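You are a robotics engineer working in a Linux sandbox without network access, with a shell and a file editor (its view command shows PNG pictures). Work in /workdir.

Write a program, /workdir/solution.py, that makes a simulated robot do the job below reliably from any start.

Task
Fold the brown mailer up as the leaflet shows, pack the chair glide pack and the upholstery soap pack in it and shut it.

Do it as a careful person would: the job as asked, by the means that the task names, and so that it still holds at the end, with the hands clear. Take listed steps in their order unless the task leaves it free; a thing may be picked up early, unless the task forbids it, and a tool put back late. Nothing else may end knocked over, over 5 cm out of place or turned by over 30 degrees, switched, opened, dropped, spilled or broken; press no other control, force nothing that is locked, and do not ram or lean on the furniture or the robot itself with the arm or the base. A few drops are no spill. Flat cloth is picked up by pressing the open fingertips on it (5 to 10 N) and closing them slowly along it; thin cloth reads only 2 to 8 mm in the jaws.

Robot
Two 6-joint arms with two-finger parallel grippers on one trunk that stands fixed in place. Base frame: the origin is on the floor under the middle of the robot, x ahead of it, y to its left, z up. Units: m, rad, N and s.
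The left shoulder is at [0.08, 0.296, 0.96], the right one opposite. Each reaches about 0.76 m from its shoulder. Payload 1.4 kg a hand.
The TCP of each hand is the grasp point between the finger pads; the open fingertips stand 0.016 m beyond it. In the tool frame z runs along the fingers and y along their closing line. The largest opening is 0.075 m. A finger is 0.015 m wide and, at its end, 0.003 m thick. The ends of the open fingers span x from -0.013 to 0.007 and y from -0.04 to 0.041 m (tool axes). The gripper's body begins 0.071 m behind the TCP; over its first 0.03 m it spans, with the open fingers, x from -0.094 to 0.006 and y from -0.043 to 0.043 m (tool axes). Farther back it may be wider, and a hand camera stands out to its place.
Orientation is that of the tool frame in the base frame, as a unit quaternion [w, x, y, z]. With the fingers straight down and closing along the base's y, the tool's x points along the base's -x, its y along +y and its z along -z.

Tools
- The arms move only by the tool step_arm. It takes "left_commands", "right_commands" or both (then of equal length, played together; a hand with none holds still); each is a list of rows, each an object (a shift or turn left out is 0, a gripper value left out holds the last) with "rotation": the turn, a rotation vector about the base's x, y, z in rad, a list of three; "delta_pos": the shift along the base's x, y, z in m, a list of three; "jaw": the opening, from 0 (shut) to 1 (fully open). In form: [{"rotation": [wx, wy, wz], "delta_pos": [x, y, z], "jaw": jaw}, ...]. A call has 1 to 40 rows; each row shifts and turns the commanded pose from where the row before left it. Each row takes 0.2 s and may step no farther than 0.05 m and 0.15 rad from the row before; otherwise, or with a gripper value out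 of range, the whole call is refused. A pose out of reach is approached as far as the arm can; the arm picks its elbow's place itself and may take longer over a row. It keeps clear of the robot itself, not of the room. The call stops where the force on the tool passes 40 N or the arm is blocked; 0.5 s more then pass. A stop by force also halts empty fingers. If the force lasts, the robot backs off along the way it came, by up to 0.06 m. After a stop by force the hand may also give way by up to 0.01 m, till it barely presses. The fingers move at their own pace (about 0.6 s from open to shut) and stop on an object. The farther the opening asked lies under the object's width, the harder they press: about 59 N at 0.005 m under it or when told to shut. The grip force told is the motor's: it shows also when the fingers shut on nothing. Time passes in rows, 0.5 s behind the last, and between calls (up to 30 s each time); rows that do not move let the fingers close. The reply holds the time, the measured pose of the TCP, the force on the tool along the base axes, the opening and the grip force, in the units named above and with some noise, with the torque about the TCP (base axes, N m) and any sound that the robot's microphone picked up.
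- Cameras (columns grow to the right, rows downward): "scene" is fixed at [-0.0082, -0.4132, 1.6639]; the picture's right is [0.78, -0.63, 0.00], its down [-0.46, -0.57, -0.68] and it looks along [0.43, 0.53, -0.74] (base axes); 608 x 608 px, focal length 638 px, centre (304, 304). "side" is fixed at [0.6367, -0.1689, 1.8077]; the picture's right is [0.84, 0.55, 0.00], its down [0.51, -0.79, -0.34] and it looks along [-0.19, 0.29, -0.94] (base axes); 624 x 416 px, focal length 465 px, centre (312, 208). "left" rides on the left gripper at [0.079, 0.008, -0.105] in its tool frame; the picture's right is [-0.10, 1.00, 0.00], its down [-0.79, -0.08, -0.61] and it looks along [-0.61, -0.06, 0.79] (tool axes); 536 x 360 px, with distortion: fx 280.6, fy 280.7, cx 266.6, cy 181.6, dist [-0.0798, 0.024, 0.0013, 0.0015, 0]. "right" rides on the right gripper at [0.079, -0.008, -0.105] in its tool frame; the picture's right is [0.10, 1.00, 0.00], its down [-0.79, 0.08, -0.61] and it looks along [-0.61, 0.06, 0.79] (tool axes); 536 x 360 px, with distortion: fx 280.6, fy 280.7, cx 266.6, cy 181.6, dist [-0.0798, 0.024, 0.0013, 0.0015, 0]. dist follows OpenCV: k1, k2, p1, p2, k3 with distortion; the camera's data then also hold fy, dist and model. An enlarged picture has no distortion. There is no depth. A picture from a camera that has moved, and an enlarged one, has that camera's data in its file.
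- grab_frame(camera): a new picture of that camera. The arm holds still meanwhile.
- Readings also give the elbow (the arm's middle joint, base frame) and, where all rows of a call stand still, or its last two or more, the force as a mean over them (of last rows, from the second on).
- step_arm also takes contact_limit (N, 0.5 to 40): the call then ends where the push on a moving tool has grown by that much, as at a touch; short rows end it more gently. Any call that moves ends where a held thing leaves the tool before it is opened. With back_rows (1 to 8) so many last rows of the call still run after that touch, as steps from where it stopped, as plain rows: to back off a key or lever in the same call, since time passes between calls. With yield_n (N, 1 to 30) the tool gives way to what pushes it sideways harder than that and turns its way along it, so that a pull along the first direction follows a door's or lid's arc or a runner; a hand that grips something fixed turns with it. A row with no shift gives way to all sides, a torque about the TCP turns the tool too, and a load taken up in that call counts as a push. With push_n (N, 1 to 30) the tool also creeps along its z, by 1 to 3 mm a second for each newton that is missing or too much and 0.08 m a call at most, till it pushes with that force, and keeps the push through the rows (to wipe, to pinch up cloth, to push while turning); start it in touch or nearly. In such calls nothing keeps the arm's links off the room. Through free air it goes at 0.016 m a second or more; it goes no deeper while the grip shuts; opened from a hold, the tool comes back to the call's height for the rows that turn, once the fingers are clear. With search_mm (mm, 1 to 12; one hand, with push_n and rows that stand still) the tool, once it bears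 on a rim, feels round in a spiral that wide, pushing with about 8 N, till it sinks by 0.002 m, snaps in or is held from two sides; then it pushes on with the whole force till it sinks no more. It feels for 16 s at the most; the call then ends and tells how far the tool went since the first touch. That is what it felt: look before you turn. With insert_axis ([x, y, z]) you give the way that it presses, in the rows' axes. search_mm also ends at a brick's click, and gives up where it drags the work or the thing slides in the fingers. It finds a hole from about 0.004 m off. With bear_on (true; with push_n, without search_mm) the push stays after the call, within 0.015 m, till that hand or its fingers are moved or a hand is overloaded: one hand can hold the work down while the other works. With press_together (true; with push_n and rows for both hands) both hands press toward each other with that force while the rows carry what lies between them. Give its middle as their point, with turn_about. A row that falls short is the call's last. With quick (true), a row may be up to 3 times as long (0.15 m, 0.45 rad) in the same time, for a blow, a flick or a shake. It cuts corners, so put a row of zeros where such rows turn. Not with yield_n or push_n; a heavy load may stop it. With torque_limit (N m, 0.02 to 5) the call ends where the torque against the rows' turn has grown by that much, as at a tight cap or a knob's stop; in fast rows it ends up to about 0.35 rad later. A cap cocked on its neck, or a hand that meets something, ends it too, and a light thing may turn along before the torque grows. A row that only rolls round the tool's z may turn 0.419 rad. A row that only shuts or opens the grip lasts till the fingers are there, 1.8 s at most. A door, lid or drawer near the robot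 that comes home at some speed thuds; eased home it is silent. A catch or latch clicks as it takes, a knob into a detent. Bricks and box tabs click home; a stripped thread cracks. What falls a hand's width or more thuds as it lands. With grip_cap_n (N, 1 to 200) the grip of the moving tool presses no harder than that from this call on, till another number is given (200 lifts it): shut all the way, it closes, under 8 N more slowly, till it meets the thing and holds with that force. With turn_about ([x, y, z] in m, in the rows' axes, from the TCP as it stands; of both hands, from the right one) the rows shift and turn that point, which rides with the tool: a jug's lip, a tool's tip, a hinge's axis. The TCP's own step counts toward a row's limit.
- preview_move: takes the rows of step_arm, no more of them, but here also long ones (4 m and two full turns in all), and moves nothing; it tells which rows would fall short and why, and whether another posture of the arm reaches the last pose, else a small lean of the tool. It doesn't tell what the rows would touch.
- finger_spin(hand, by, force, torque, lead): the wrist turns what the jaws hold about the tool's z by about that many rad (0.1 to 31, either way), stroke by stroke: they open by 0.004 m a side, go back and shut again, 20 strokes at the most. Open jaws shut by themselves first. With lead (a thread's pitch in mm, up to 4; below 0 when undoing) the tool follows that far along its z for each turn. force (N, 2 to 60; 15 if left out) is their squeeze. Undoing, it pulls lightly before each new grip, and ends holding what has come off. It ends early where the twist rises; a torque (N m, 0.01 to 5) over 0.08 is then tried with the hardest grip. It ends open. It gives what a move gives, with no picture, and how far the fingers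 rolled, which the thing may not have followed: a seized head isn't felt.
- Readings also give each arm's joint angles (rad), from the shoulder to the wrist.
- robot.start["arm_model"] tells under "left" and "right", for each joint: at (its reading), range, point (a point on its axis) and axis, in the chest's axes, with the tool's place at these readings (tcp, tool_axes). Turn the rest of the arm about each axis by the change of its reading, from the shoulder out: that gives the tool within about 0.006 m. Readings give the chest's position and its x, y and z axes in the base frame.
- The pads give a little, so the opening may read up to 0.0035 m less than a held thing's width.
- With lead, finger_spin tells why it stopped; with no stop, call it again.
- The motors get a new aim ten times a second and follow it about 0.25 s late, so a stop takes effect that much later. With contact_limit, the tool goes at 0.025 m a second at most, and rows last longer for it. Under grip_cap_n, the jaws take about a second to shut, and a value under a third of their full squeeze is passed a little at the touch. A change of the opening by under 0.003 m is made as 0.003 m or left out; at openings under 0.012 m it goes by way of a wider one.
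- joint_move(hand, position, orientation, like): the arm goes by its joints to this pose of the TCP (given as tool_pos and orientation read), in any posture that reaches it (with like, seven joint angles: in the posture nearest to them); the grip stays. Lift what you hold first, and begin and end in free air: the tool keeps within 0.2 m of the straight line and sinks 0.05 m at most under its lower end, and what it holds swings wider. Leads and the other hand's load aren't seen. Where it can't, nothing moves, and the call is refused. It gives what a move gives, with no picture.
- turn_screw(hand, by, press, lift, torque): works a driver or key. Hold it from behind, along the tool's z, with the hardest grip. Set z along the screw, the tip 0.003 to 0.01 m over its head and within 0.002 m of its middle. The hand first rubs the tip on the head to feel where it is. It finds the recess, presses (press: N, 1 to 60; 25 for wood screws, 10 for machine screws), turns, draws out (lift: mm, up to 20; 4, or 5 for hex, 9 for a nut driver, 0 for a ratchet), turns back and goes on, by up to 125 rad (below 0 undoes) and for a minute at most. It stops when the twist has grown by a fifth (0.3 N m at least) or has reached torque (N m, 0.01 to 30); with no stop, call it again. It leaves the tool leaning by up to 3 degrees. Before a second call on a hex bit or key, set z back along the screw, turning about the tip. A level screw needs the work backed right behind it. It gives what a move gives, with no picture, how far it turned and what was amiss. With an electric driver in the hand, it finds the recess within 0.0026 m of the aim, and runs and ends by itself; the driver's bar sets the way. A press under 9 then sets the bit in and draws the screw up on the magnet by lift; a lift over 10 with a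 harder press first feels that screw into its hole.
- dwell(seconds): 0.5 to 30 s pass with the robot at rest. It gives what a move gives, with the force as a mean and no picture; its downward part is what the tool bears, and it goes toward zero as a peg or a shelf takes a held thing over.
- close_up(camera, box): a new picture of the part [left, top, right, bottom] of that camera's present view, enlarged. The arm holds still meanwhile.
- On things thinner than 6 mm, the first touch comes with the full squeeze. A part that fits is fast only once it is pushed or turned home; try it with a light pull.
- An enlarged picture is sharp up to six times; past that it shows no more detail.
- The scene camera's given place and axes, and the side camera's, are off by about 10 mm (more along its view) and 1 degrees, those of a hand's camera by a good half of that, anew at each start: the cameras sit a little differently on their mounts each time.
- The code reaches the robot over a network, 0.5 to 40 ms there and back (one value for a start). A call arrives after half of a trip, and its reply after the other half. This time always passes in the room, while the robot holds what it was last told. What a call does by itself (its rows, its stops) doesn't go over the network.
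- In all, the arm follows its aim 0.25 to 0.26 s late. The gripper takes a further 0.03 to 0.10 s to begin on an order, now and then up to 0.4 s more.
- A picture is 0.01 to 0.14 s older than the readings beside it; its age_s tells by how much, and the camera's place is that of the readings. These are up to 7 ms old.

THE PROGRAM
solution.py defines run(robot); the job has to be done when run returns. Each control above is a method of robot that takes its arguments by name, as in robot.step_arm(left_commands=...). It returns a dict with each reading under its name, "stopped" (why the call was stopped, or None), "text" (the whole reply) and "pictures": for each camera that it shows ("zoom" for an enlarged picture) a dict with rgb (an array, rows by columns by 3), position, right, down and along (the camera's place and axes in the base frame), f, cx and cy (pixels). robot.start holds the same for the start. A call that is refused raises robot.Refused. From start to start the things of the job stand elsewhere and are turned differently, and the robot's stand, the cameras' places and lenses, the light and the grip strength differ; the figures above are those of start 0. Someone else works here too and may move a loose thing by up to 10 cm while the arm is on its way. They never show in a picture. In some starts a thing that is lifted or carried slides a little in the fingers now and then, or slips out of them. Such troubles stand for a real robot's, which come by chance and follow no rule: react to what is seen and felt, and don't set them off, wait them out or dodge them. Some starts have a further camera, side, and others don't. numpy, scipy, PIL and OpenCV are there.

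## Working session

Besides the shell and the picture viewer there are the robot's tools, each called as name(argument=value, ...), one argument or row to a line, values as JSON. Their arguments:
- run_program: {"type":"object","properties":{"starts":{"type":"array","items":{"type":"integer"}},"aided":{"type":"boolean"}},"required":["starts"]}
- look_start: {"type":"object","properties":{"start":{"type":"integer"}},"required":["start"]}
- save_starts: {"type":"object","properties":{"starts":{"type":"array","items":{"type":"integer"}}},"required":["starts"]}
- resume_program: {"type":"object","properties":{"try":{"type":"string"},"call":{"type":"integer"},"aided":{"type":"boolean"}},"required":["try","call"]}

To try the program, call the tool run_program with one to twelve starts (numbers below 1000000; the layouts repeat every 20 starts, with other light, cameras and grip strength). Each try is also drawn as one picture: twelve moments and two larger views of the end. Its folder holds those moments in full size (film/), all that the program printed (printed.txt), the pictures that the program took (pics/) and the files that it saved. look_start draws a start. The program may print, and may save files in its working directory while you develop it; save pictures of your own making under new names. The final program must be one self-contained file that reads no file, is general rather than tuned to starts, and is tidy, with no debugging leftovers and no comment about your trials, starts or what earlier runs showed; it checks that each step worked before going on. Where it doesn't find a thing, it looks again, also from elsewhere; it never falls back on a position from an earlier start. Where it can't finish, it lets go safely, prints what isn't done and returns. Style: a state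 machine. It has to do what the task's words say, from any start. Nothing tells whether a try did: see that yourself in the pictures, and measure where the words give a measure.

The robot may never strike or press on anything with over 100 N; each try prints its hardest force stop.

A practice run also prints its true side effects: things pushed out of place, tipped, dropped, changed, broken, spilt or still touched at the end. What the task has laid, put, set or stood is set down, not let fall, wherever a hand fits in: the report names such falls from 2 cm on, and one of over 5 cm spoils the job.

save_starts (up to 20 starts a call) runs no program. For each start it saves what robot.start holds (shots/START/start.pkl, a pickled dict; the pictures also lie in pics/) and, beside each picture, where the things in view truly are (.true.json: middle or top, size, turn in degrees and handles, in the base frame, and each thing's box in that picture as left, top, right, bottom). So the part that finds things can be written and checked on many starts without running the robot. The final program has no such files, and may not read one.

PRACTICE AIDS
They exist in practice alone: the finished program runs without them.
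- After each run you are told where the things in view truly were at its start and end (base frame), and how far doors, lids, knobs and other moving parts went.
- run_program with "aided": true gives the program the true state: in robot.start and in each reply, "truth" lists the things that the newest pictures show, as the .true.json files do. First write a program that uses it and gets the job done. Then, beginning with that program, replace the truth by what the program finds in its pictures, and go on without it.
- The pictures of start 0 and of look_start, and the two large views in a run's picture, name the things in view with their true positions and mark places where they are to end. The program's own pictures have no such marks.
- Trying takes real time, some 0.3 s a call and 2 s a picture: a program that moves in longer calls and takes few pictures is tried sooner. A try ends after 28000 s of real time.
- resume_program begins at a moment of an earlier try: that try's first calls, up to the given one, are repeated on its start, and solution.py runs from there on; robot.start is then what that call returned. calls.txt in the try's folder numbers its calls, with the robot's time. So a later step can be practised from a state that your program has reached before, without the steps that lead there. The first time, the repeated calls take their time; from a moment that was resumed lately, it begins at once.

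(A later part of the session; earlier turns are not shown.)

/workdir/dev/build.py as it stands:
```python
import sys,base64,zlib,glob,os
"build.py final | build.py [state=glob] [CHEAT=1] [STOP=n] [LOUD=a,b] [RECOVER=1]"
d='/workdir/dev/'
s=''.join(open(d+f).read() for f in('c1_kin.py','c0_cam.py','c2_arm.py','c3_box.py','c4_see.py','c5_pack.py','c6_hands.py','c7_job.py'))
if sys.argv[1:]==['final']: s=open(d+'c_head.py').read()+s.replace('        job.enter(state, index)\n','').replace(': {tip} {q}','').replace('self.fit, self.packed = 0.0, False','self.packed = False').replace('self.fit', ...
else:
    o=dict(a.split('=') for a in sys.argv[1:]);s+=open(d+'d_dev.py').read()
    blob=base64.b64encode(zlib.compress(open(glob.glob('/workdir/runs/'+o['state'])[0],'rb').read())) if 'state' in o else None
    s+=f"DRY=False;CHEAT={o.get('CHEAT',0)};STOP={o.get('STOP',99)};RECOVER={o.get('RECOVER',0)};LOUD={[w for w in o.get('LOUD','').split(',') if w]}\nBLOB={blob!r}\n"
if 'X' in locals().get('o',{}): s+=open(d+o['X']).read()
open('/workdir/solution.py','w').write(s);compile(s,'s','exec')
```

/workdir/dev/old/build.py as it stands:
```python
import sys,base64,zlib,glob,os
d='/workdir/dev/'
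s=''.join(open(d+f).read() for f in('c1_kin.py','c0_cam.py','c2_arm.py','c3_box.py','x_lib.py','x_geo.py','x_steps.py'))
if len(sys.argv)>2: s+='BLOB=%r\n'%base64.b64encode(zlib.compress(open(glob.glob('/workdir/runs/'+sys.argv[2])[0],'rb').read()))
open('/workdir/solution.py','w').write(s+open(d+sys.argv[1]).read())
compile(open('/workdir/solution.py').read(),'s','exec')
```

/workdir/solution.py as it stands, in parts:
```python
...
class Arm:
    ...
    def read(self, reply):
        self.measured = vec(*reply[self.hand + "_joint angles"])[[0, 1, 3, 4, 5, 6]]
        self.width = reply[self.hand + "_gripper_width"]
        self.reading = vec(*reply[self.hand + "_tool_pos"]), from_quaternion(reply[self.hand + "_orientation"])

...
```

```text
truly, at the end (base frame, m): brown mailer middle [0.441, 0.072, 0.741], turned -89.0 degrees; chair glide pack middle [0.441, 0.11, 0.752], turned 4.0 degrees; brown mailer inside top [0.445, 0.072, 0.743], turned -89.0 degrees; upholstery soap pack middle [0.444, 0.042, 0.752], turned 5.0 degrees; brown mailer left wall top middle [0.439, 0.162, 0.805], turned to 86.3 degrees (shut 90.0, open 0.0); brown mailer right wall top middle [0.443, -0.019, 0.805], turned to 86.8 degrees (shut 90.0, open 0.0); brown mailer left outer wall middle [0.439, 0.165, 0.773], turned to 89.6 degrees (shut 90.0, open 0.0); brown mailer right outer wall middle [0.443, -0.022, 0.773], turned to 89.6 degrees (shut 90.0, open 0.0); brown mailer left front ear middle [0.407, 0.161, 0.772], turned to 89.5 degrees (shut 90.0, open 0.0); brown mailer left lid wing middle [0.44, 0.154, 0.779], turned to 89.1 degrees (shut 90.0, open 0.0); brown mailer right front ear middle [0.412, -0.019, 0.772], turned to 89.5 degrees (shut 90.0, open 0.0); brown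 mailer left inner wall middle [0.439, 0.158, 0.774], turned to 93.0 degrees (shut 90.0, open 0.0); brown mailer right lid wing middle [0.444, -0.011, 0.779], turned to 89.1 degrees (shut 90.0, open 0.0); brown mailer right inner wall middle [0.443, -0.015, 0.774], turned to 92.6 degrees (shut 90.0, open 0.0); brown mailer left back ear middle [0.47, 0.163, 0.771], turned to 89.5 degrees (shut 90.0, open 0.0); brown mailer right back ear middle [0.474, -0.018, 0.771], turned to 89.5 degrees (shut 90.0, open 0.0)
truly, parts that move: brown mailer left inner wall turns from 90 (shut) to 0 (open) degrees: 0 at the start, 0 to 108.8 on the way, 93 at the end; brown mailer left front ear turns from 90 (shut) to 0 (open) degrees: -0 at the start, -0 to 163.7 on the way, 89.5 at the end; brown mailer left wall top turns from 90 (shut) to 0 (open) degrees: 0 at the start, 0 to 157.3 on the way, 86.3 at the end; brown mailer left outer wall turns from 90 (shut) to 0 (open) degrees: -0 at the start, -0.1 to 89.9 on the way, 89.6 at the end; brown mailer left back ear turns from 90 (shut) to 0 (open) degrees: 0 at the start, -8 to 159.2 on the way, 89.5 at the end; brown mailer front wall turns from 90 (shut) to 0 (open) degrees: 0 at the start, 0 to 91 on the way, 89.4 at the end; brown mailer right inner wall turns from 90 (shut) to 0 (open) degrees: 0 at the start, 0 to 107.5 on the way, 92.6 at the end; brown mailer back wall turns from 90 (shut) to 0 (open) degrees: -0 at the start, -0.7 to 140 on the way, 91 at the end
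repeats []
  stop stopped in row 6 (left hand): the held thing left the tool; the commanded pose is now the measured one
RESULT []
end L:91 T:88 rw:89 lw:89
calls 379 t1148 real 1713

start 130: the program ran to its end; ended at 1189 s after 386 calls; force stops 0; side effects: none; picture: runs/131_start130/film.png
truly, at the start (base frame, m): brown mailer middle [0.357, 0.26, 0.741], turned -91.0 degrees; chair glide pack middle [0.608, -0.143, 0.749], turned 125.0 degrees; brown mailer inside top [0.361, 0.26, 0.743], turned -91.0 degrees; upholstery soap pack middle [0.599, -0.032, 0.749], turned 128.0 degrees; brown mailer front wall middle [0.269, 0.261, 0.741], turned to 0.0 degrees (shut 90.0, open 0.0); brown mailer right front ear middle [0.269, 0.146, 0.741], turned to -0.0 degrees (shut 90.0, open 0.0); brown mailer right outer wall middle [0.355, 0.135, 0.741], turned to -0.0 degrees (shut 90.0, open 0.0); brown mailer left front ear middle [0.271, 0.376, 0.741], turned to -0.0 degrees (shut 90.0, open 0.0); brown mailer back wall middle [0.445, 0.259, 0.741], turned to -0.0 degrees (shut 90.0, open 0.0); brown mailer left outer wall middle [0.358, 0.385, 0.741], turned to -0.0 degrees (shut 90.0, open 0.0); brown mailer right wall top middle [0.355, 0.1, 0.741], turned to 0.0 degrees (shut 90.0, open 0.0); brown mailer right back ear middle [0.442, 0.144, 0.741], turned to 0.0 degrees (shut 90.0, open 0.0); brown mailer left wall top middle [0.358, 0.42, 0.741], turned to 0.0 degrees (shut 90.0, open 0.0); brown mailer left back ear middle [0.444, 0.374, 0.741], turned to 0.0 degrees (shut 90.0, open 0.0); brown mailer right inner wall middle [0.355, 0.066, 0.741], turned to 0.0 degrees (shut 90.0, open 0.0); brown mailer left inner wall middle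 [0.359, 0.454, 0.741], turned to 0.0 degrees (shut 90.0, open 0.0)
truly, at the end (base frame, m): brown mailer middle [0.424, 0.224, 0.741], turned -88.0 degrees; chair glide pack middle [0.425, 0.266, 0.752], turned -178.0 degrees; upholstery soap pack middle [0.434, 0.201, 0.752], turned -176.0 degrees; brown mailer left wall top middle [0.421, 0.314, 0.805], turned to 86.9 degrees (shut 90.0, open 0.0); brown mailer right wall top middle [0.427, 0.134, 0.804], turned to 92.0 degrees (shut 90.0, open 0.0); brown mailer left outer wall middle [0.421, 0.318, 0.773], turned to 89.6 degrees (shut 90.0, open 0.0); brown mailer right outer wall middle [0.427, 0.131, 0.773], turned to 89.6 degrees (shut 90.0, open 0.0); brown mailer left front ear middle [0.389, 0.313, 0.772], turned to 89.5 degrees (shut 90.0, open 0.0); brown mailer right front ear middle [0.395, 0.133, 0.772], turned to 89.9 degrees (shut 90.0, open 0.0); brown mailer left lid wing middle [0.422, 0.307, 0.779], turned to 89.1 degrees (shut 90.0, open 0.0); brown mailer left inner wall middle [0.421, 0.311, 0.774], turned to 92.4 degrees (shut 90.0, open 0.0); brown mailer right lid wing middle [0.427, 0.142, 0.779], turned to 89.9 degrees (shut 90.0, open 0.0); brown mailer right inner wall middle [0.426, 0.138, 0.773], turned to 87.9 degrees (shut 90.0, open 0.0); brown mailer left back ear middle [0.451, 0.315, 0.771], turned to 89.5 degrees (shut 90.0, open 0.0); brown mailer right back ear middle [0.457, 0.135, 0.771], turned to 90.0 degrees (shut 90.0, open 0.0); white tray middle [0.387, -0.072, 0.752], turned -89.0 degrees
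truly, parts that move: brown mailer front wall turns from 90 (shut) to 0 (open) degrees: 0 at the start, 0 to 91.2 on the way, 89.3 at the end; brown mailer right front ear turns from 90 (shut) to 0 (open) degrees: -0 at the start, -0 to 169.6 on the way, 89.9 at the end; brown mailer right outer wall turns from 90 (shut) to 0 (open) degrees: -0 at the start, -0 to 90.5 on the way, 89.6 at the end; brown mailer left front ear turns from 90 (shut) to 0 (open) degrees: -0 at the start, -0 to 167.2 on the way, 89.5 at the end; brown mailer back wall turns from 90 (shut) to 0 (open) degrees: -0 at the start, -0.8 to 140.7 on the way, 91.1 at the end; brown mailer left outer wall turns from 90 (shut) to 0 (open) degrees: -0 at the start, -3.6 to 89.9 on the way, 89.6 at the end; brown mailer right wall top turns from 90 (shut) to 0 (open) degrees: 0 at the start, 0 to 156.7 on the way, 92 at the end; brown mailer right back ear turns from 90 (shut) to 0 (open) degrees: 0 at the start, -9.6 to 161.6 on the way, 90 at the end
repeats []
  stop stopped in row 6 (left hand): the held thing left the tool; the commanded pose is now the measured one
RESULT []
end L:91 T:88 rw:90 lw:89
calls 386 t1189 real 1719
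```

```bash
cd /workdir/dev && python3 build.py final && wc -l /workdir/solution.py && awk 'length>120{print FILENAME": "FNR": "length}' /workdir/solution.py; python3 -m pyflakes /workdir/solution.py 2>&1 | head; python3 -c "import ast;ast.parse(open('/workdir/solution.py').read())"; grep -n -i -E "debug|start [0-9]|trial|truth|open\(|pickle|imwrite|save" /workdir/solution.py | head -30
```

```text
2132 /workdir/solution.py
python3.13: No module named pyflakes
```

```bash
cd /workdir/dev && cp ../solution.py final_b.py && python3 - <<'E'
import ast,re,collections
src=open('/workdir/solution.py').read()
t=ast.parse(src)
names=collections.Counter(re.findall(r'[A-Za-z_][A-Za-z_0-9]*',src))
for n in ast.walk(t):
    if isinstance(n,(ast.FunctionDef,ast.ClassDef)) and names[n.name]<2: print('unused def',n.name)
    if isinstance(n,ast.Import):
        for a in n.names:
            nm=a.asname or a.name
            if names[nm]<2: print('unused import',nm)
    if isinstance(n,ast.ImportFrom):
        for a in n.names:
            if names[a.name]<2: print('unused import',a.name)
for n in t.body:
    if isinstance(n,ast.Assign):
        for x in ast.walk(n.targets[0]):
            if isinstance(x,ast.Name) and names[x.id]<2: print('unused const',x.id)
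# unused locals
for f in ast.walk(t):
    if isinstance(f,ast.FunctionDef):
        st=collections.Counter(); ld=collections.Counter()
        for x in ast.walk(f):
            if isinstance(x,ast.Name):
                (st if isinstance(x.ctx,ast.Store) else ld)[x.id]+=1
        for k in st:
            if ld[k]==0 and k!='_': print('unused local',f.name,k)
        for a in f.args.args:
            if ld[a.arg]==0 and a.arg not in('self',): print('unused arg',f.name,a.arg)
E
grep -n "print(" /workdir/solution.py
```

```text
unused def run
2102:        print(f"{name}: {trouble}")
2130:        print("Not done: " + "; ".join(undone))
2132:        print("The mailer is folded, packed and shut.")
```

run_program(
  starts=[131,132,133,134,135,136,137,138,139,140,141,142],
)

```text
start 131: the program ran to its end; ended at 1146 s after 355 calls; force stops 0; side effects: none; picture: runs/132_start131/film.png
truly, at the start (base frame, m): brown mailer middle [0.389, 0.153, 0.741], turned -112.0 degrees; chair glide pack middle [0.614, -0.171, 0.749], turned -14.0 degrees; brown mailer inside top [0.392, 0.152, 0.743], turned -112.0 degrees; upholstery soap pack middle [0.597, -0.261, 0.749], turned -176.0 degrees; brown mailer front wall middle [0.307, 0.186, 0.741], turned to 0.0 degrees (shut 90.0, open 0.0); brown mailer left front ear middle [0.351, 0.292, 0.741], turned to -0.0 degrees (shut 90.0, open 0.0); brown mailer back wall middle [0.47, 0.121, 0.741], turned to -0.0 degrees (shut 90.0, open 0.0); brown mailer left outer wall middle [0.435, 0.27, 0.741], turned to -0.0 degrees (shut 90.0, open 0.0); brown mailer right front ear middle [0.265, 0.079, 0.741], turned to -0.0 degrees (shut 90.0, open 0.0); brown mailer right outer wall middle [0.342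, 0.037, 0.741], turned to -0.0 degrees (shut 90.0, open 0.0); brown mailer left wall top middle [0.448, 0.302, 0.741], turned to 0.0 degrees (shut 90.0, open 0.0); brown mailer left back ear middle [0.512, 0.228, 0.741], turned to 0.0 degrees (shut 90.0, open 0.0); brown mailer right wall top middle [0.329, 0.005, 0.741], turned to 0.0 degrees (shut 90.0, open 0.0); brown mailer right back ear middle [0.426, 0.015, 0.741], turned to 0.0 degrees (shut 90.0, open 0.0); brown mailer left inner wall middle [0.46, 0.334, 0.741], turned to 0.0 degrees (shut 90.0, open 0.0); brown mailer right inner wall middle [0.317, -0.027, 0.741], turned to 0.0 degrees (shut 90.0, open 0.0)
truly, at the end (base frame, m): brown mailer middle [0.432, 0.123, 0.741], turned -88.0 degrees; chair glide pack middle [0.434, 0.169, 0.752], turned 3.0 degrees; brown mailer inside top [0.436, 0.123, 0.743], turned -88.0 degrees; upholstery soap pack middle [0.435, 0.099, 0.752], turned -178.0 degrees; brown mailer left wall top middle [0.428, 0.213, 0.805], turned to 85.3 degrees (shut 90.0, open 0.0); brown mailer right wall top middle [0.436, 0.033, 0.805], turned to 89.0 degrees (shut 90.0, open 0.0); brown mailer left outer wall middle [0.428, 0.216, 0.773], turned to 89.6 degrees (shut 90.0, open 0.0); brown mailer right outer wall middle [0.436, 0.029, 0.773], turned to 89.6 degrees (shut 90.0, open 0.0); brown mailer left front ear middle [0.397, 0.211, 0.772], turned to 89.5 degrees (shut 90.0, open 0.0); brown mailer left lid wing middle [0.43, 0.205, 0.779], turned to 89.1 degrees (shut 90.0, open 0.0); brown mailer left inner wall middle [0.429, 0.209, 0.774], turned to 94.0 degrees (shut 90.0, open 0.0); brown mailer right front ear middle [0.405, 0.032, 0.772], turned to 90.0 degrees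 (shut 90.0, open 0.0); brown mailer right lid wing middle [0.437, 0.041, 0.779], turned to 91.0 degrees (shut 90.0, open 0.0); brown mailer right inner wall middle [0.436, 0.036, 0.774], turned to 90.3 degrees (shut 90.0, open 0.0); brown mailer left back ear middle [0.459, 0.214, 0.771], turned to 89.5 degrees (shut 90.0, open 0.0); brown mailer right back ear middle [0.467, 0.034, 0.771], turned to 90.0 degrees (shut 90.0, open 0.0)
truly, parts that move: brown mailer front wall turns from 90 (shut) to 0 (open) degrees: 0 at the start, 0 to 91.2 on the way, 89.4 at the end; brown mailer left front ear turns from 90 (shut) to 0 (open) degrees: -0 at the start, -0 to 165.4 on the way, 89.5 at the end; brown mailer back wall turns from 90 (shut) to 0 (open) degrees: -0 at the start, -0.6 to 140.2 on the way, 90.9 at the end; brown mailer left outer wall turns from 90 (shut) to 0 (open) degrees: -0 at the start, -0.3 to 90 on the way, 89.6 at the end; brown mailer right front ear turns from 90 (shut) to 0 (open) degrees: -0 at the start, -0 to 160.2 on the way, 90 at the end; brown mailer right outer wall turns from 90 (shut) to 0 (open) degrees: -0 at the start, -0 to 90.5 on the way, 89.6 at the end; brown mailer left wall top turns from 90 (shut) to 0 (open) degrees: 0 at the start, 0 to 156.7 on the way, 85.3 at the end; brown mailer left back ear turns from 90 (shut) to 0 (open) degrees: 0 at the start, -8.4 to 158 on the way, 89.5 at the end
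The mailer is folded, packed and shut.

start 132: the program ran to its end; ended at 1165 s after 360 calls; force stops 0; side effects: none; picture: runs/132_start132/film.png
truly, at the start (base frame, m): brown mailer middle [0.314, 0.168, 0.741], turned -96.0 degrees; chair glide pack middle [0.506, -0.251, 0.749], turned -11.0 degrees; brown mailer inside top [0.318, 0.168, 0.743], turned -96.0 degrees; upholstery soap pack middle [0.527, -0.11, 0.749], turned 33.0 degrees; brown mailer left back ear middle [0.413, 0.273, 0.741], turned to 0.0 degrees (shut 90.0, open 0.0); brown mailer left outer wall middle [0.328, 0.292, 0.741], turned to -0.0 degrees (shut 90.0, open 0.0); brown mailer back wall middle [0.402, 0.158, 0.741], turned to -0.0 degrees (shut 90.0, open 0.0); brown mailer left wall top middle [0.332, 0.327, 0.741], turned to 0.0 degrees (shut 90.0, open 0.0); brown mailer left lid wing middle [0.499, 0.253, 0.741], turned to 0.0 degrees (shut 90.0, open 0.0); brown mailer left inner wall middle [0.336, 0.361, 0.741], turned to 0.0 degrees (shut 90.0, open 0.0); brown mailer lid middle [0.487, 0.149, 0.741], turned to -0.0 degrees (shut 90.0, open 0.0); brown mailer left front ear middle [0.241, 0.292, 0.741], turned to -0.0 degrees (shut 90.0, open 0.0); brown mailer front wall middle [0.227, 0.178, 0.741], turned to 0.0 degrees (shut 90.0, open 0.0); brown mailer right back ear middle [0.387, 0.044, 0.741], turned to 0.0 degrees (shut 90.0, open 0.0); brown mailer right outer wall middle [0.3, 0.044, 0.741], turned to -0.0 degrees (shut 90.0, open 0.0); brown mailer right lid wing middle [0.476, 0.044, 0.741], turned to 0.0 degrees (shut 90.0, open 0.0)
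truly, at the end (base frame, m): brown mailer middle [0.433, 0.119, 0.741], turned -90.0 degrees; chair glide pack middle [0.435, 0.159, 0.752], turned 1.0 degrees; brown mailer inside top [0.437, 0.119, 0.743], turned -90.0 degrees; upholstery soap pack middle [0.439, 0.095, 0.752], turned 2.0 degrees; brown mailer right wall top middle [0.434, 0.028, 0.805], turned to 87.1 degrees (shut 90.0, open 0.0); brown mailer left wall top middle [0.433, 0.209, 0.805], turned to 85.9 degrees (shut 90.0, open 0.0); brown mailer right outer wall middle [0.434, 0.025, 0.773], turned to 89.6 degrees (shut 90.0, open 0.0); brown mailer left outer wall middle [0.433, 0.212, 0.773], turned to 89.6 degrees (shut 90.0, open 0.0); brown mailer right front ear middle [0.402, 0.029, 0.772], turned to 89.9 degrees (shut 90.0, open 0.0); brown mailer right lid wing middle [0.434, 0.036, 0.779], turned to 89.1 degrees (shut 90.0, open 0.0); brown mailer left front ear middle [0.401, 0.209, 0.772], turned to 89.5 degrees (shut 90.0, open 0.0); brown mailer right inner wall middle [0.433, 0.032, 0.774], turned to 92.3 degrees (shut 90.0, open 0.0); brown mailer left lid wing middle [0.434, 0.201, 0.779], turned to 89.1 degrees (shut 90.0, open 0.0); brown mailer left inner wall middle [0.433, 0.205, 0.774], turned to 93.4 degrees (shut 90.0, open 0.0); brown mailer right back ear middle [0.464, 0.029, 0.771], turned to 90.0 degrees (shut 90.0, open 0.0); brown mailer left back ear middle [0.464, 0.209, 0.771], turned to 89.5 degrees (shut 90.0, open 0.0)
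truly, parts that move: brown mailer left back ear turns from 90 (shut) to 0 (open) degrees: 0 at the start, -7.1 to 154.4 on the way, 89.5 at the end; brown mailer left outer wall turns from 90 (shut) to 0 (open) degrees: -0 at the start, -0.3 to 89.7 on the way, 89.6 at the end; brown mailer back wall turns from 90 (shut) to 0 (open) degrees: -0 at the start, -0.5 to 139.6 on the way, 91.1 at the end; brown mailer left wall top turns from 90 (shut) to 0 (open) degrees: 0 at the start, 0 to 157 on the way, 85.9 at the end; brown mailer left lid wing turns from 90 (shut) to 0 (open) degrees: 0 at the start, 0 to 152.7 on the way, 89.1 at the end; brown mailer left inner wall turns from 90 (shut) to 0 (open) degrees: 0 at the start, 0 to 103 on the way, 93.4 at the end; brown mailer lid turns from 90 (shut) to 0 (open) degrees: -0 at the start, -11.7 to 91.3 on the way, 91.3 at the end; brown mailer left front ear turns from 90 (shut) to 0 (open) degrees: -0 at the start, -0 to 165 on the way, 89.5 at the end
fold the left wing: the mailer was not seen where it should be
The mailer is folded, packed and shut.

start 133: the program ran to its end; ended at 1132 s after 357 calls; force stops 0; side effects: none; picture: runs/132_start133/film.png
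truly, at the start (base frame, m): brown mailer middle [0.3, 0.205, 0.741], turned -87.0 degrees; chair glide pack middle [0.518, -0.265, 0.749], turned 146.0 degrees; brown mailer inside top [0.304, 0.205, 0.743], turned -87.0 degrees; upholstery soap pack middle [0.525, -0.076, 0.749], turned 61.0 degrees; brown mailer front wall middle [0.212, 0.2, 0.741], turned to 0.0 degrees (shut 90.0, open 0.0); brown mailer back wall middle [0.388, 0.21, 0.741], turned to -0.0 degrees (shut 90.0, open 0.0); brown mailer right outer wall middle [0.307, 0.08, 0.741], turned to -0.0 degrees (shut 90.0, open 0.0); brown mailer right front ear middle [0.22, 0.085, 0.741], turned to -0.0 degrees (shut 90.0, open 0.0); brown mailer left outer wall middle [0.293, 0.33, 0.741], turned to -0.0 degrees (shut 90.0, open 0.0); brown mailer left front ear middle [0.207, 0.315, 0.741], turned to -0.0 degrees (shut 90.0, open 0.0); brown mailer right back ear middle [0.393, 0.095, 0.741], turned to 0.0 degrees (shut 90.0, open 0.0); brown mailer right wall top middle [0.309, 0.045, 0.741], turned to 0.0 degrees (shut 90.0, open 0.0); brown mailer left back ear middle [0.38, 0.324, 0.741], turned to 0.0 degrees (shut 90.0, open 0.0); brown mailer left wall top middle [0.291, 0.364, 0.741], turned to 0.0 degrees (shut 90.0, open 0.0); brown mailer right inner wall middle [0.311, 0.011, 0.741], turned to 0.0 degrees (shut 90.0, open 0.0); brown mailer lid middle [0.474, 0.215, 0.741], turned to -0.0 degrees (shut 90.0, open 0.0)
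truly, at the end (base frame, m): brown mailer middle [0.424, 0.12, 0.741], turned -89.0 degrees; chair glide pack middle [0.424, 0.16, 0.752], turned -178.0 degrees; brown mailer inside top [0.428, 0.12, 0.743], turned -89.0 degrees; upholstery soap pack middle [0.431, 0.091, 0.752], turned 0.0 degrees; brown mailer right wall top middle [0.426, 0.03, 0.804], turned to 94.2 degrees (shut 90.0, open 0.0); brown mailer left wall top middle [0.422, 0.21, 0.805], turned to 85.0 degrees (shut 90.0, open 0.0); brown mailer right outer wall middle [0.426, 0.026, 0.773], turned to 89.6 degrees (shut 90.0, open 0.0); brown mailer right front ear middle [0.394, 0.029, 0.772], turned to 90.0 degrees (shut 90.0, open 0.0); brown mailer left outer wall middle [0.422, 0.213, 0.773], turned to 89.6 degrees (shut 90.0, open 0.0); brown mailer right inner wall middle [0.426, 0.033, 0.773], turned to 86.0 degrees (shut 90.0, open 0.0); brown mailer right lid wing middle [0.427, 0.039, 0.779], turned to 93.2 degrees (shut 90.0, open 0.0); brown mailer left front ear middle [0.39, 0.209, 0.772], turned to 89.5 degrees (shut 90.0, open 0.0); brown mailer left lid wing middle [0.423, 0.202, 0.779], turned to 89.1 degrees (shut 90.0, open 0.0); brown mailer left inner wall middle [0.422, 0.206, 0.774], turned to 94.3 degrees (shut 90.0, open 0.0); brown mailer right back ear middle [0.457, 0.031, 0.771], turned to 90.0 degrees (shut 90.0, open 0.0); brown mailer left back ear middle [0.453, 0.211, 0.771], turned to 89.5 degrees (shut 90.0, open 0.0)
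truly, parts that move: brown mailer front wall turns from 90 (shut) to 0 (open) degrees: 0 at the start, 0 to 90.6 on the way, 89.2 at the end; brown mailer back wall turns from 90 (shut) to 0 (open) degrees: -0 at the start, -0.6 to 138.6 on the way, 91.2 at the end; brown mailer right outer wall turns from 90 (shut) to 0 (open) degrees: -0 at the start, -0 to 90.5 on the way, 89.6 at the end; brown mailer right front ear turns from 90 (shut) to 0 (open) degrees: -0 at the start, -0 to 167.8 on the way, 90 at the end; brown mailer left outer wall turns from 90 (shut) to 0 (open) degrees: -0 at the start, -0.2 to 89.8 on the way, 89.6 at the end; brown mailer left front ear turns from 90 (shut) to 0 (open) degrees: -0 at the start, -0 to 162 on the way, 89.5 at the end; brown mailer right back ear turns from 90 (shut) to 0 (open) degrees: 0 at the start, -5.9 to 164.8 on the way, 90 at the end; brown mailer right wall top turns from 90 (shut) to 0 (open) degrees: 0 at the start, 0 to 157 on the way, 94.2 at the end
The mailer is folded, packed and shut.

start 134: the program ran to its end; ended at 1163 s after 358 calls; force stops 0; side effects: none; picture: runs/132_start134/film.png
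truly, at the start (base frame, m): brown mailer middle [0.314, 0.233, 0.741], turned -125.0 degrees; chair glide pack middle [0.588, -0.175, 0.749], turned 80.0 degrees; brown mailer inside top [0.318, 0.231, 0.743], turned -125.0 degrees; upholstery soap pack middle [0.453, -0.119, 0.749], turned 110.0 degrees; brown mailer right outer wall middle [0.243, 0.13, 0.741], turned to -0.0 degrees (shut 90.0, open 0.0); brown mailer right back ear middle [0.319, 0.089, 0.741], turned to 0.0 degrees (shut 90.0, open 0.0); brown mailer right wall top middle [0.223, 0.102, 0.741], turned to 0.0 degrees (shut 90.0, open 0.0); brown mailer back wall middle [0.387, 0.182, 0.741], turned to -0.0 degrees (shut 90.0, open 0.0); brown mailer right inner wall middle [0.203, 0.074, 0.741], turned to 0.0 degrees (shut 90.0, open 0.0); brown mailer front wall middle [0.242, 0.283, 0.741], turned to 0.0 degrees (shut 90.0, open 0.0); brown mailer right lid wing middle [0.397, 0.046, 0.741], turned to 0.0 degrees (shut 90.0, open 0.0); brown mailer lid middle [0.457, 0.133, 0.741], turned to -0.0 degrees (shut 90.0, open 0.0); brown mailer left outer wall middle [0.386, 0.335, 0.741], turned to -0.0 degrees (shut 90.0, open 0.0); brown mailer left back ear middle [0.451, 0.277, 0.741], turned to 0.0 degrees (shut 90.0, open 0.0); brown mailer left front ear middle [0.309, 0.377, 0.741], turned to -0.0 degrees (shut 90.0, open 0.0); brown mailer left wall top middle [0.406, 0.364, 0.741], turned to 0.0 degrees (shut 90.0, open 0.0)
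truly, at the end (base frame, m): brown mailer middle [0.424, 0.166, 0.741], turned -89.0 degrees; chair glide pack middle [0.424, 0.216, 0.752], turned 3.0 degrees; brown mailer inside top [0.428, 0.166, 0.743], turned -89.0 degrees; upholstery soap pack middle [0.426, 0.14, 0.752], turned 4.0 degrees; brown mailer right wall top middle [0.425, 0.076, 0.805], turned to 90.0 degrees (shut 90.0, open 0.0); brown mailer left wall top middle [0.423, 0.256, 0.805], turned to 84.4 degrees (shut 90.0, open 0.0); brown mailer right outer wall middle [0.425, 0.073, 0.773], turned to 89.6 degrees (shut 90.0, open 0.0); brown mailer left outer wall middle [0.423, 0.26, 0.773], turned to 89.6 degrees (shut 90.0, open 0.0); brown mailer left front ear middle [0.391, 0.256, 0.772], turned to 89.5 degrees (shut 90.0, open 0.0); brown mailer right lid wing middle [0.426, 0.084, 0.779], turned to 88.5 degrees (shut 90.0, open 0.0); brown mailer right inner wall middle [0.425, 0.08, 0.774], turned to 89.9 degrees (shut 90.0, open 0.0); brown mailer left lid wing middle [0.424, 0.249, 0.779], turned to 89.1 degrees (shut 90.0, open 0.0); brown mailer left inner wall middle [0.423, 0.253, 0.774], turned to 94.9 degrees (shut 90.0, open 0.0); brown mailer left back ear middle [0.454, 0.257, 0.771], turned to 89.5 degrees (shut 90.0, open 0.0); teal lint roller middle [0.4, 0.555, 0.832], turned -90.0 degrees; white tray middle [0.285, -0.135, 0.752], turned -90.0 degrees
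truly, parts that move: brown mailer right outer wall turns from 90 (shut) to 0 (open) degrees: -0 at the start, -0 to 90.4 on the way, 89.6 at the end; brown mailer right back ear turns from 90 (shut) to 0 (open) degrees: 0 at the start, -6.7 to 161 on the way, 90 at the end; brown mailer right wall top turns from 90 (shut) to 0 (open) degrees: 0 at the start, 0 to 157.2 on the way, 90 at the end; brown mailer back wall turns from 90 (shut) to 0 (open) degrees: -0 at the start, -0.5 to 139.4 on the way, 91.1 at the end; brown mailer right inner wall turns from 90 (shut) to 0 (open) degrees: 0 at the start, 0 to 103.6 on the way, 89.9 at the end; brown mailer front wall turns from 90 (shut) to 0 (open) degrees: 0 at the start, 0 to 90.6 on the way, 89.3 at the end; brown mailer right lid wing turns from 90 (shut) to 0 (open) degrees: 0 at the start, -0.5 to 145.5 on the way, 88.5 at the end; brown mailer lid turns from 90 (shut) to 0 (open) degrees: -0 at the start, -12.9 to 91.4 on the way, 91.3 at the end
The mailer is folded, packed and shut.

start 135: the program ran to its end; ended at 1235 s after 382 calls; force stops 0; side effects: none; picture: runs/132_start135/film.png
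truly, at the start (base frame, m): brown mailer middle [0.37, 0.292, 0.742], turned -54.0 degrees; chair glide pack middle [0.593, -0.093, 0.749], turned 78.0 degrees; brown mailer inside top [0.373, 0.295, 0.743], turned -54.0 degrees; upholstery soap pack middle [0.514, -0.017, 0.749], turned -94.0 degrees; brown mailer left outer wall middle [0.296, 0.394, 0.742], turned to -0.0 degrees (shut 90.0, open 0.0); brown mailer left front ear middle [0.232, 0.335, 0.742], turned to -0.0 degrees (shut 90.0, open 0.0); brown mailer front wall middle [0.298, 0.241, 0.742], turned to 0.0 degrees (shut 90.0, open 0.0); brown mailer left wall top middle [0.276, 0.422, 0.742], turned to 0.0 degrees (shut 90.0, open 0.0); brown mailer left back ear middle [0.372, 0.436, 0.742], turned to 0.0 degrees (shut 90.0, open 0.0); brown mailer left inner wall middle [0.256, 0.45, 0.742], turned to 0.0 degrees (shut 90.0, open 0.0); brown mailer back wall middle [0.441, 0.344, 0.742], turned to 0.0 degrees (shut 90.0, open 0.0); brown mailer right front ear middle [0.367, 0.148, 0.742], turned to 0.0 degrees (shut 90.0, open 0.0); white tray middle [0.335, -0.135, 0.752], turned -90.0 degrees; brown mailer right outer wall middle [0.443, 0.191, 0.742], turned to 0.0 degrees (shut 90.0, open 0.0); brown mailer left lid wing middle [0.45, 0.48, 0.742], turned to 0.0 degrees (shut 90.0, open 0.0); brown mailer right back ear middle [0.507, 0.25, 0.742], turned to -0.0 degrees (shut 90.0, open 0.0)
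truly, at the end (base frame, m): brown mailer middle [0.439, 0.171, 0.741], turned -89.0 degrees; chair glide pack middle [0.439, 0.211, 0.752], turned 3.0 degrees; brown mailer inside top [0.443, 0.171, 0.743], turned -89.0 degrees; upholstery soap pack middle [0.443, 0.144, 0.752], turned -178.0 degrees; brown mailer left wall top middle [0.437, 0.261, 0.805], turned to 88.1 degrees (shut 90.0, open 0.0); brown mailer right wall top middle [0.44, 0.081, 0.805], turned to 86.1 degrees (shut 90.0, open 0.0); brown mailer left outer wall middle [0.437, 0.265, 0.773], turned to 89.6 degrees (shut 90.0, open 0.0); brown mailer right outer wall middle [0.44, 0.078, 0.773], turned to 89.6 degrees (shut 90.0, open 0.0); brown mailer left front ear middle [0.405, 0.261, 0.772], turned to 89.5 degrees (shut 90.0, open 0.0); brown mailer right front ear middle [0.409, 0.081, 0.772], turned to 89.5 degrees (shut 90.0, open 0.0); brown mailer left lid wing middle [0.438, 0.254, 0.779], turned to 88.8 degrees (shut 90.0, open 0.0); brown mailer left inner wall middle [0.437, 0.258, 0.774], turned to 91.5 degrees (shut 90.0, open 0.0); brown mailer right lid wing middle [0.441, 0.089, 0.779], turned to 89.1 degrees (shut 90.0, open 0.0); brown mailer right inner wall middle [0.44, 0.085, 0.774], turned to 93.2 degrees (shut 90.0, open 0.0); brown mailer left back ear middle [0.468, 0.262, 0.771], turned to 89.5 degrees (shut 90.0, open 0.0); brown mailer right back ear middle [0.471, 0.082, 0.771], turned to 89.5 degrees (shut 90.0, open 0.0)
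truly, parts that move: brown mailer left outer wall turns from 90 (shut) to 0 (open) degrees: -0 at the start, -0.1 to 90 on the way, 89.6 at the end; brown mailer left front ear turns from 90 (shut) to 0 (open) degrees: -0 at the start, -0 to 168.6 on the way, 89.5 at the end; brown mailer front wall turns from 90 (shut) to 0 (open) degrees: 0 at the start, 0 to 90.9 on the way, 89.3 at the end; brown mailer left wall top turns from 90 (shut) to 0 (open) degrees: 0 at the start, 0 to 157.1 on the way, 88.1 at the end; brown mailer left back ear turns from 90 (shut) to 0 (open) degrees: 0 at the start, -6.9 to 155.9 on the way, 89.5 at the end; brown mailer left inner wall turns from 90 (shut) to 0 (open) degrees: 0 at the start, 0 to 110.7 on the way, 91.5 at the end; brown mailer back wall turns from 90 (shut) to 0 (open) degrees: 0 at the start, -0.7 to 139.5 on the way, 91.1 at the end; brown mailer right front ear turns from 90 (shut) to 0 (open) degrees: 0 at the start, 0 to 159.5 on the way, 89.5 at the end
fold the tuck flap: the mailer was not seen where it should be
The mailer is folded, packed and shut.

start 136: the program ran to its end; ended at 1152 s after 358 calls; force stops 0; side effects: none; picture: runs/132_start136/film.png
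truly, at the start (base frame, m): brown mailer middle [0.298, 0.176, 0.741], turned -76.0 degrees; chair glide pack middle [0.513, -0.279, 0.749], turned -92.0 degrees; brown mailer inside top [0.301, 0.177, 0.743], turned -76.0 degrees; upholstery soap pack middle [0.475, -0.137, 0.749], turned -5.0 degrees; brown mailer front wall middle [0.213, 0.154, 0.741], turned to 0.0 degrees (shut 90.0, open 0.0); brown mailer back wall middle [0.383, 0.198, 0.741], turned to -0.0 degrees (shut 90.0, open 0.0); brown mailer right outer wall middle [0.329, 0.055, 0.741], turned to -0.0 degrees (shut 90.0, open 0.0); brown mailer right front ear middle [0.242, 0.043, 0.741], turned to -0.0 degrees (shut 90.0, open 0.0); brown mailer right back ear middle [0.41, 0.086, 0.741], turned to 0.0 degrees (shut 90.0, open 0.0); brown mailer right wall top middle [0.337, 0.021, 0.741], turned to 0.0 degrees (shut 90.0, open 0.0); brown mailer left outer wall middle [0.266, 0.297, 0.741], turned to -0.0 degrees (shut 90.0, open 0.0); brown mailer left front ear middle [0.185, 0.266, 0.741], turned to -0.0 degrees (shut 90.0, open 0.0); brown mailer left back ear middle [0.353, 0.309, 0.741], turned to 0.0 degrees (shut 90.0, open 0.0); brown mailer right inner wall middle [0.346, -0.012, 0.741], turned to 0.0 degrees (shut 90.0, open 0.0); brown mailer left wall top middle [0.258, 0.331, 0.741], turned to 0.0 degrees (shut 90.0, open 0.0); brown mailer lid middle [0.467, 0.219, 0.741], turned to -0.0 degrees (shut 90.0, open 0.0)
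truly, at the end (base frame, m): brown mailer middle [0.421, 0.07, 0.741], turned -89.0 degrees; chair glide pack middle [0.419, 0.109, 0.752], turned -177.0 degrees; brown mailer inside top [0.425, 0.07, 0.743], turned -89.0 degrees; upholstery soap pack middle [0.416, 0.045, 0.752], turned 1.0 degrees; brown mailer right wall top middle [0.423, -0.021, 0.804], turned to 94.3 degrees (shut 90.0, open 0.0); brown mailer left wall top middle [0.419, 0.16, 0.805], turned to 83.7 degrees (shut 90.0, open 0.0); brown mailer right outer wall middle [0.423, -0.024, 0.773], turned to 89.6 degrees (shut 90.0, open 0.0); brown mailer left outer wall middle [0.419, 0.163, 0.773], turned to 89.6 degrees (shut 90.0, open 0.0); brown mailer left front ear middle [0.387, 0.159, 0.772], turned to 89.5 degrees (shut 90.0, open 0.0); brown mailer right lid wing middle [0.424, -0.013, 0.779], turned to 88.0 degrees (shut 90.0, open 0.0); brown mailer right inner wall middle [0.423, -0.017, 0.773], turned to 86.0 degrees (shut 90.0, open 0.0); brown mailer left inner wall middle [0.419, 0.156, 0.774], turned to 95.6 degrees (shut 90.0, open 0.0); brown mailer left lid wing middle [0.42, 0.151, 0.779], turned to 91.3 degrees (shut 90.0, open 0.0); brown mailer right back ear middle [0.454, -0.02, 0.771], turned to 90.0 degrees (shut 90.0, open 0.0); brown mailer left back ear middle [0.45, 0.16, 0.771], turned to 89.5 degrees (shut 90.0, open 0.0); white tray middle [0.285, -0.235, 0.752], turned -90.0 degrees
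truly, parts that move: brown mailer front wall turns from 90 (shut) to 0 (open) degrees: 0 at the start, 0 to 90.8 on the way, 89.3 at the end; brown mailer back wall turns from 90 (shut) to 0 (open) degrees: -0 at the start, -0.5 to 139.9 on the way, 91.1 at the end; brown mailer right outer wall turns from 90 (shut) to 0 (open) degrees: -0 at the start, -0 to 90.5 on the way, 89.6 at the end; brown mailer right front ear turns from 90 (shut) to 0 (open) degrees: -0 at the start, -0 to 165.8 on the way, 90 at the end; brown mailer right back ear turns from 90 (shut) to 0 (open) degrees: 0 at the start, -7.7 to 165.2 on the way, 90 at the end; brown mailer right wall top turns from 90 (shut) to 0 (open) degrees: 0 at the start, 0 to 157 on the way, 94.3 at the end; brown mailer left outer wall turns from 90 (shut) to 0 (open) degrees: -0 at the start, -0.2 to 89.9 on the way, 89.6 at the end; brown mailer left front ear turns from 90 (shut) to 0 (open) degrees: -0 at the start, -0 to 160.5 on the way, 89.5 at the end
The mailer is folded, packed and shut.

start 137: the program ran to its end; ended at 1149 s after 359 calls; force stops 0; side effects: none; picture: runs/132_start137/film.png
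truly, at the start (base frame, m): brown mailer middle [0.331, 0.293, 0.741], turned -73.0 degrees; chair glide pack middle [0.559, -0.031, 0.749], turned -140.0 degrees; brown mailer inside top [0.334, 0.294, 0.743], turned -73.0 degrees; upholstery soap pack middle [0.54, -0.196, 0.749], turned -91.0 degrees; brown mailer front wall middle [0.247, 0.267, 0.741], turned to 0.0 degrees (shut 90.0, open 0.0); brown mailer right front ear middle [0.282, 0.157, 0.741], turned to -0.0 degrees (shut 90.0, open 0.0); brown mailer right outer wall middle [0.368, 0.174, 0.741], turned to -0.0 degrees (shut 90.0, open 0.0); brown mailer back wall middle [0.415, 0.319, 0.741], turned to -0.0 degrees (shut 90.0, open 0.0); brown mailer left front ear middle [0.214, 0.377, 0.741], turned to -0.0 degrees (shut 90.0, open 0.0); brown mailer right wall top middle [0.378, 0.14, 0.741], turned to 0.0 degrees (shut 90.0, open 0.0); brown mailer left outer wall middle [0.293, 0.412, 0.741], turned to -0.0 degrees (shut 90.0, open 0.0); brown mailer right back ear middle [0.448, 0.209, 0.741], turned to 0.0 degrees (shut 90.0, open 0.0); brown mailer right inner wall middle [0.389, 0.108, 0.741], turned to 0.0 degrees (shut 90.0, open 0.0); brown mailer left wall top middle [0.283, 0.445, 0.741], turned to 0.0 degrees (shut 90.0, open 0.0); brown mailer left back ear middle [0.379, 0.428, 0.741], turned to 0.0 degrees (shut 90.0, open 0.0); brown mailer lid middle [0.497, 0.345, 0.741], turned to -0.0 degrees (shut 90.0, open 0.0)
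truly, at the end (base frame, m): brown mailer middle [0.422, 0.223, 0.741], turned -90.0 degrees; chair glide pack middle [0.422, 0.261, 0.752], turned 179.0 degrees; upholstery soap pack middle [0.422, 0.197, 0.752], turned -180.0 degrees; brown mailer right wall top middle [0.421, 0.133, 0.805], turned to 88.2 degrees (shut 90.0, open 0.0); brown mailer left wall top middle [0.422, 0.313, 0.805], turned to 84.4 degrees (shut 90.0, open 0.0); brown mailer left outer wall middle [0.422, 0.316, 0.773], turned to 89.6 degrees (shut 90.0, open 0.0); brown mailer right outer wall middle [0.421, 0.129, 0.773], turned to 89.6 degrees (shut 90.0, open 0.0); brown mailer left front ear middle [0.39, 0.313, 0.772], turned to 89.5 degrees (shut 90.0, open 0.0); brown mailer right front ear middle [0.39, 0.133, 0.772], turned to 89.9 degrees (shut 90.0, open 0.0); brown mailer left lid wing middle [0.423, 0.305, 0.779], turned to 89.1 degrees (shut 90.0, open 0.0); brown mailer left inner wall middle [0.422, 0.309, 0.774], turned to 94.9 degrees (shut 90.0, open 0.0); brown mailer right inner wall middle [0.421, 0.136, 0.774], turned to 91.4 degrees (shut 90.0, open 0.0); brown mailer right lid wing middle [0.422, 0.141, 0.779], turned to 91.1 degrees (shut 90.0, open 0.0); brown mailer left back ear middle [0.453, 0.313, 0.771], turned to 89.5 degrees (shut 90.0, open 0.0); white tray middle [0.338, -0.074, 0.752], turned -88.0 degrees; teal lint roller middle [0.45, 0.605, 0.832], turned -90.0 degrees
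truly, parts that move: brown mailer front wall turns from 90 (shut) to 0 (open) degrees: 0 at the start, 0 to 90.5 on the way, 89.3 at the end; brown mailer right front ear turns from 90 (shut) to 0 (open) degrees: -0 at the start, -0 to 167.4 on the way, 89.9 at the end; brown mailer right outer wall turns from 90 (shut) to 0 (open) degrees: -0 at the start, -0 to 90.5 on the way, 89.6 at the end; brown mailer back wall turns from 90 (shut) to 0 (open) degrees: -0 at the start, -0.8 to 139.8 on the way, 91.1 at the end; brown mailer left front ear turns from 90 (shut) to 0 (open) degrees: -0 at the start, -0 to 168.1 on the way, 89.5 at the end; brown mailer right wall top turns from 90 (shut) to 0 (open) degrees: 0 at the start, 0 to 157.1 on the way, 88.2 at the end; brown mailer left outer wall turns from 90 (shut) to 0 (open) degrees: -0 at the start, -0.3 to 89.9 on the way, 89.6 at the end; brown mailer right back ear turns from 90 (shut) to 0 (open) degrees: 0 at the start, -7.5 to 160.7 on the way, 90 at the end
The mailer is folded, packed and shut.

start 138: the program ran to its end; ended at 845 s after 252 calls; force stops 1, the hardest at 40 N; side effects: none; picture: runs/132_start138/film.png
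truly, at the start (base frame, m): brown mailer middle [0.347, 0.141, 0.741], turned -60.0 degrees; chair glide pack middle [0.639, -0.157, 0.749], turned -97.0 degrees; brown mailer inside top [0.35, 0.143, 0.743], turned -60.0 degrees; upholstery soap pack middle [0.511, -0.151, 0.749], turned 91.0 degrees; brown mailer left outer wall middle [0.284, 0.249, 0.741], turned to -0.0 degrees (shut 90.0, open 0.0); brown mailer back wall middle [0.423, 0.185, 0.741], turned to -0.0 degrees (shut 90.0, open 0.0); brown mailer left back ear middle [0.364, 0.284, 0.741], turned to 0.0 degrees (shut 90.0, open 0.0); brown mailer left wall top middle [0.266, 0.279, 0.741], turned to 0.0 degrees (shut 90.0, open 0.0); brown mailer front wall middle [0.271, 0.097, 0.741], turned to 0.0 degrees (shut 90.0, open 0.0); brown mailer left front ear middle [0.214, 0.197, 0.741], turned to -0.0 degrees (shut 90.0, open 0.0); brown mailer left inner wall middle [0.249, 0.309, 0.741], turned to 0.0 degrees (shut 90.0, open 0.0); brown mailer lid middle [0.498, 0.228, 0.741], turned to -0.0 degrees (shut 90.0, open 0.0); brown mailer left lid wing middle [0.445, 0.32, 0.741], turned to 0.0 degrees (shut 90.0, open 0.0); brown mailer right back ear middle [0.479, 0.085, 0.741], turned to 0.0 degrees (shut 90.0, open 0.0); brown mailer right outer wall middle [0.409, 0.033, 0.741], turned to -0.0 degrees (shut 90.0, open 0.0); brown mailer right front ear middle [0.329, -0.002, 0.741], turned to -0.0 degrees (shut 90.0, open 0.0)
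truly, at the end (base frame, m): brown mailer middle [0.432, 0.059, 0.742], turned -93.0 degrees; chair glide pack middle [0.639, -0.157, 0.749], turned -97.0 degrees; brown mailer inside top [0.436, 0.059, 0.743], turned -93.0 degrees; upholstery soap pack middle [0.511, -0.151, 0.749], turned 91.0 degrees; brown mailer right front ear middle [0.37, -0.053, 0.772], turned to 0.8 degrees (shut 90.0, open 0.0); brown mailer right lid wing middle [0.485, -0.049, 0.86], turned to -0.3 degrees (shut 90.0, open 0.0); brown mailer left lid wing middle [0.495, 0.161, 0.86], turned to 0.1 degrees (shut 90.0, open 0.0); brown mailer left wall top middle [0.436, 0.149, 0.804], turned to 94.9 degrees (shut 90.0, open 0.0); brown mailer right inner wall middle [0.423, -0.124, 0.768], turned to 0.5 degrees (shut 90.0, open 0.0); brown mailer right outer wall middle [0.426, -0.066, 0.742], turned to 0.2 degrees (shut 90.0, open 0.0); brown mailer front wall middle [0.375, 0.062, 0.773], turned to 89.3 degrees (shut 90.0, open 0.0); brown mailer right wall top middle [0.424, -0.1, 0.744], turned to 43.5 degrees (shut 90.0, open 0.0); brown mailer right back ear middle [0.484, -0.059, 0.772], turned to -0.8 degrees (shut 90.0, open 0.0); brown mailer lid middle [0.49, 0.056, 0.859], turned to 0.3 degrees (shut 90.0, open 0.0); brown mailer left outer wall middle [0.436, 0.152, 0.773], turned to 89.6 degrees (shut 90.0, open 0.0); brown mailer left front ear middle [0.404, 0.15, 0.772], turned to 89.5 degrees (shut 90.0, open 0.0)
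truly, parts that move: brown mailer left outer wall turns from 90 (shut) to 0 (open) degrees: -0 at the start, -0.1 to 90.4 on the way, 89.6 at the end; brown mailer back wall turns from 90 (shut) to 0 (open) degrees: -0 at the start, -0.7 to 139.8 on the way, 88.9 at the end; brown mailer left back ear turns from 90 (shut) to 0 (open) degrees: 0 at the start, -7.6 to 154.2 on the way, 89.5 at the end; brown mailer left wall top turns from 90 (shut) to 0 (open) degrees: 0 at the start, 0 to 157 on the way, 94.9 at the end; brown mailer front wall turns from 90 (shut) to 0 (open) degrees: 0 at the start, 0 to 90.1 on the way, 89.3 at the end; brown mailer left front ear turns from 90 (shut) to 0 (open) degrees: -0 at the start, -0 to 162.9 on the way, 89.5 at the end; brown mailer left inner wall turns from 90 (shut) to 0 (open) degrees: 0 at the start, 0 to 107 on the way, 85.5 at the end; brown mailer lid turns from 90 (shut) to 0 (open) degrees: -0 at the start, -0.4 to 11 on the way, 0.3 at the end
lock the left wall: a motion was stopped: stopped in row 2 (right hand): the force on the tool passed its limit at 40 N (the readings are from after the stop); the commanded pose is now the measured one
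Not done: lock the left wall; fold the right back ear; fold the right front ear; fold the right flap; stand the back wall up for the right wall; lock the right wall; pack the chair glide pack; pack the upholstery soap pack; fold the left wing; fold the tuck flap; fold the right wing; shut the lid; press the lid home

start 139: the program ran to its end; ended at 1186 s after 372 calls; force stops 0; side effects: none; picture: runs/132_start139/film.png
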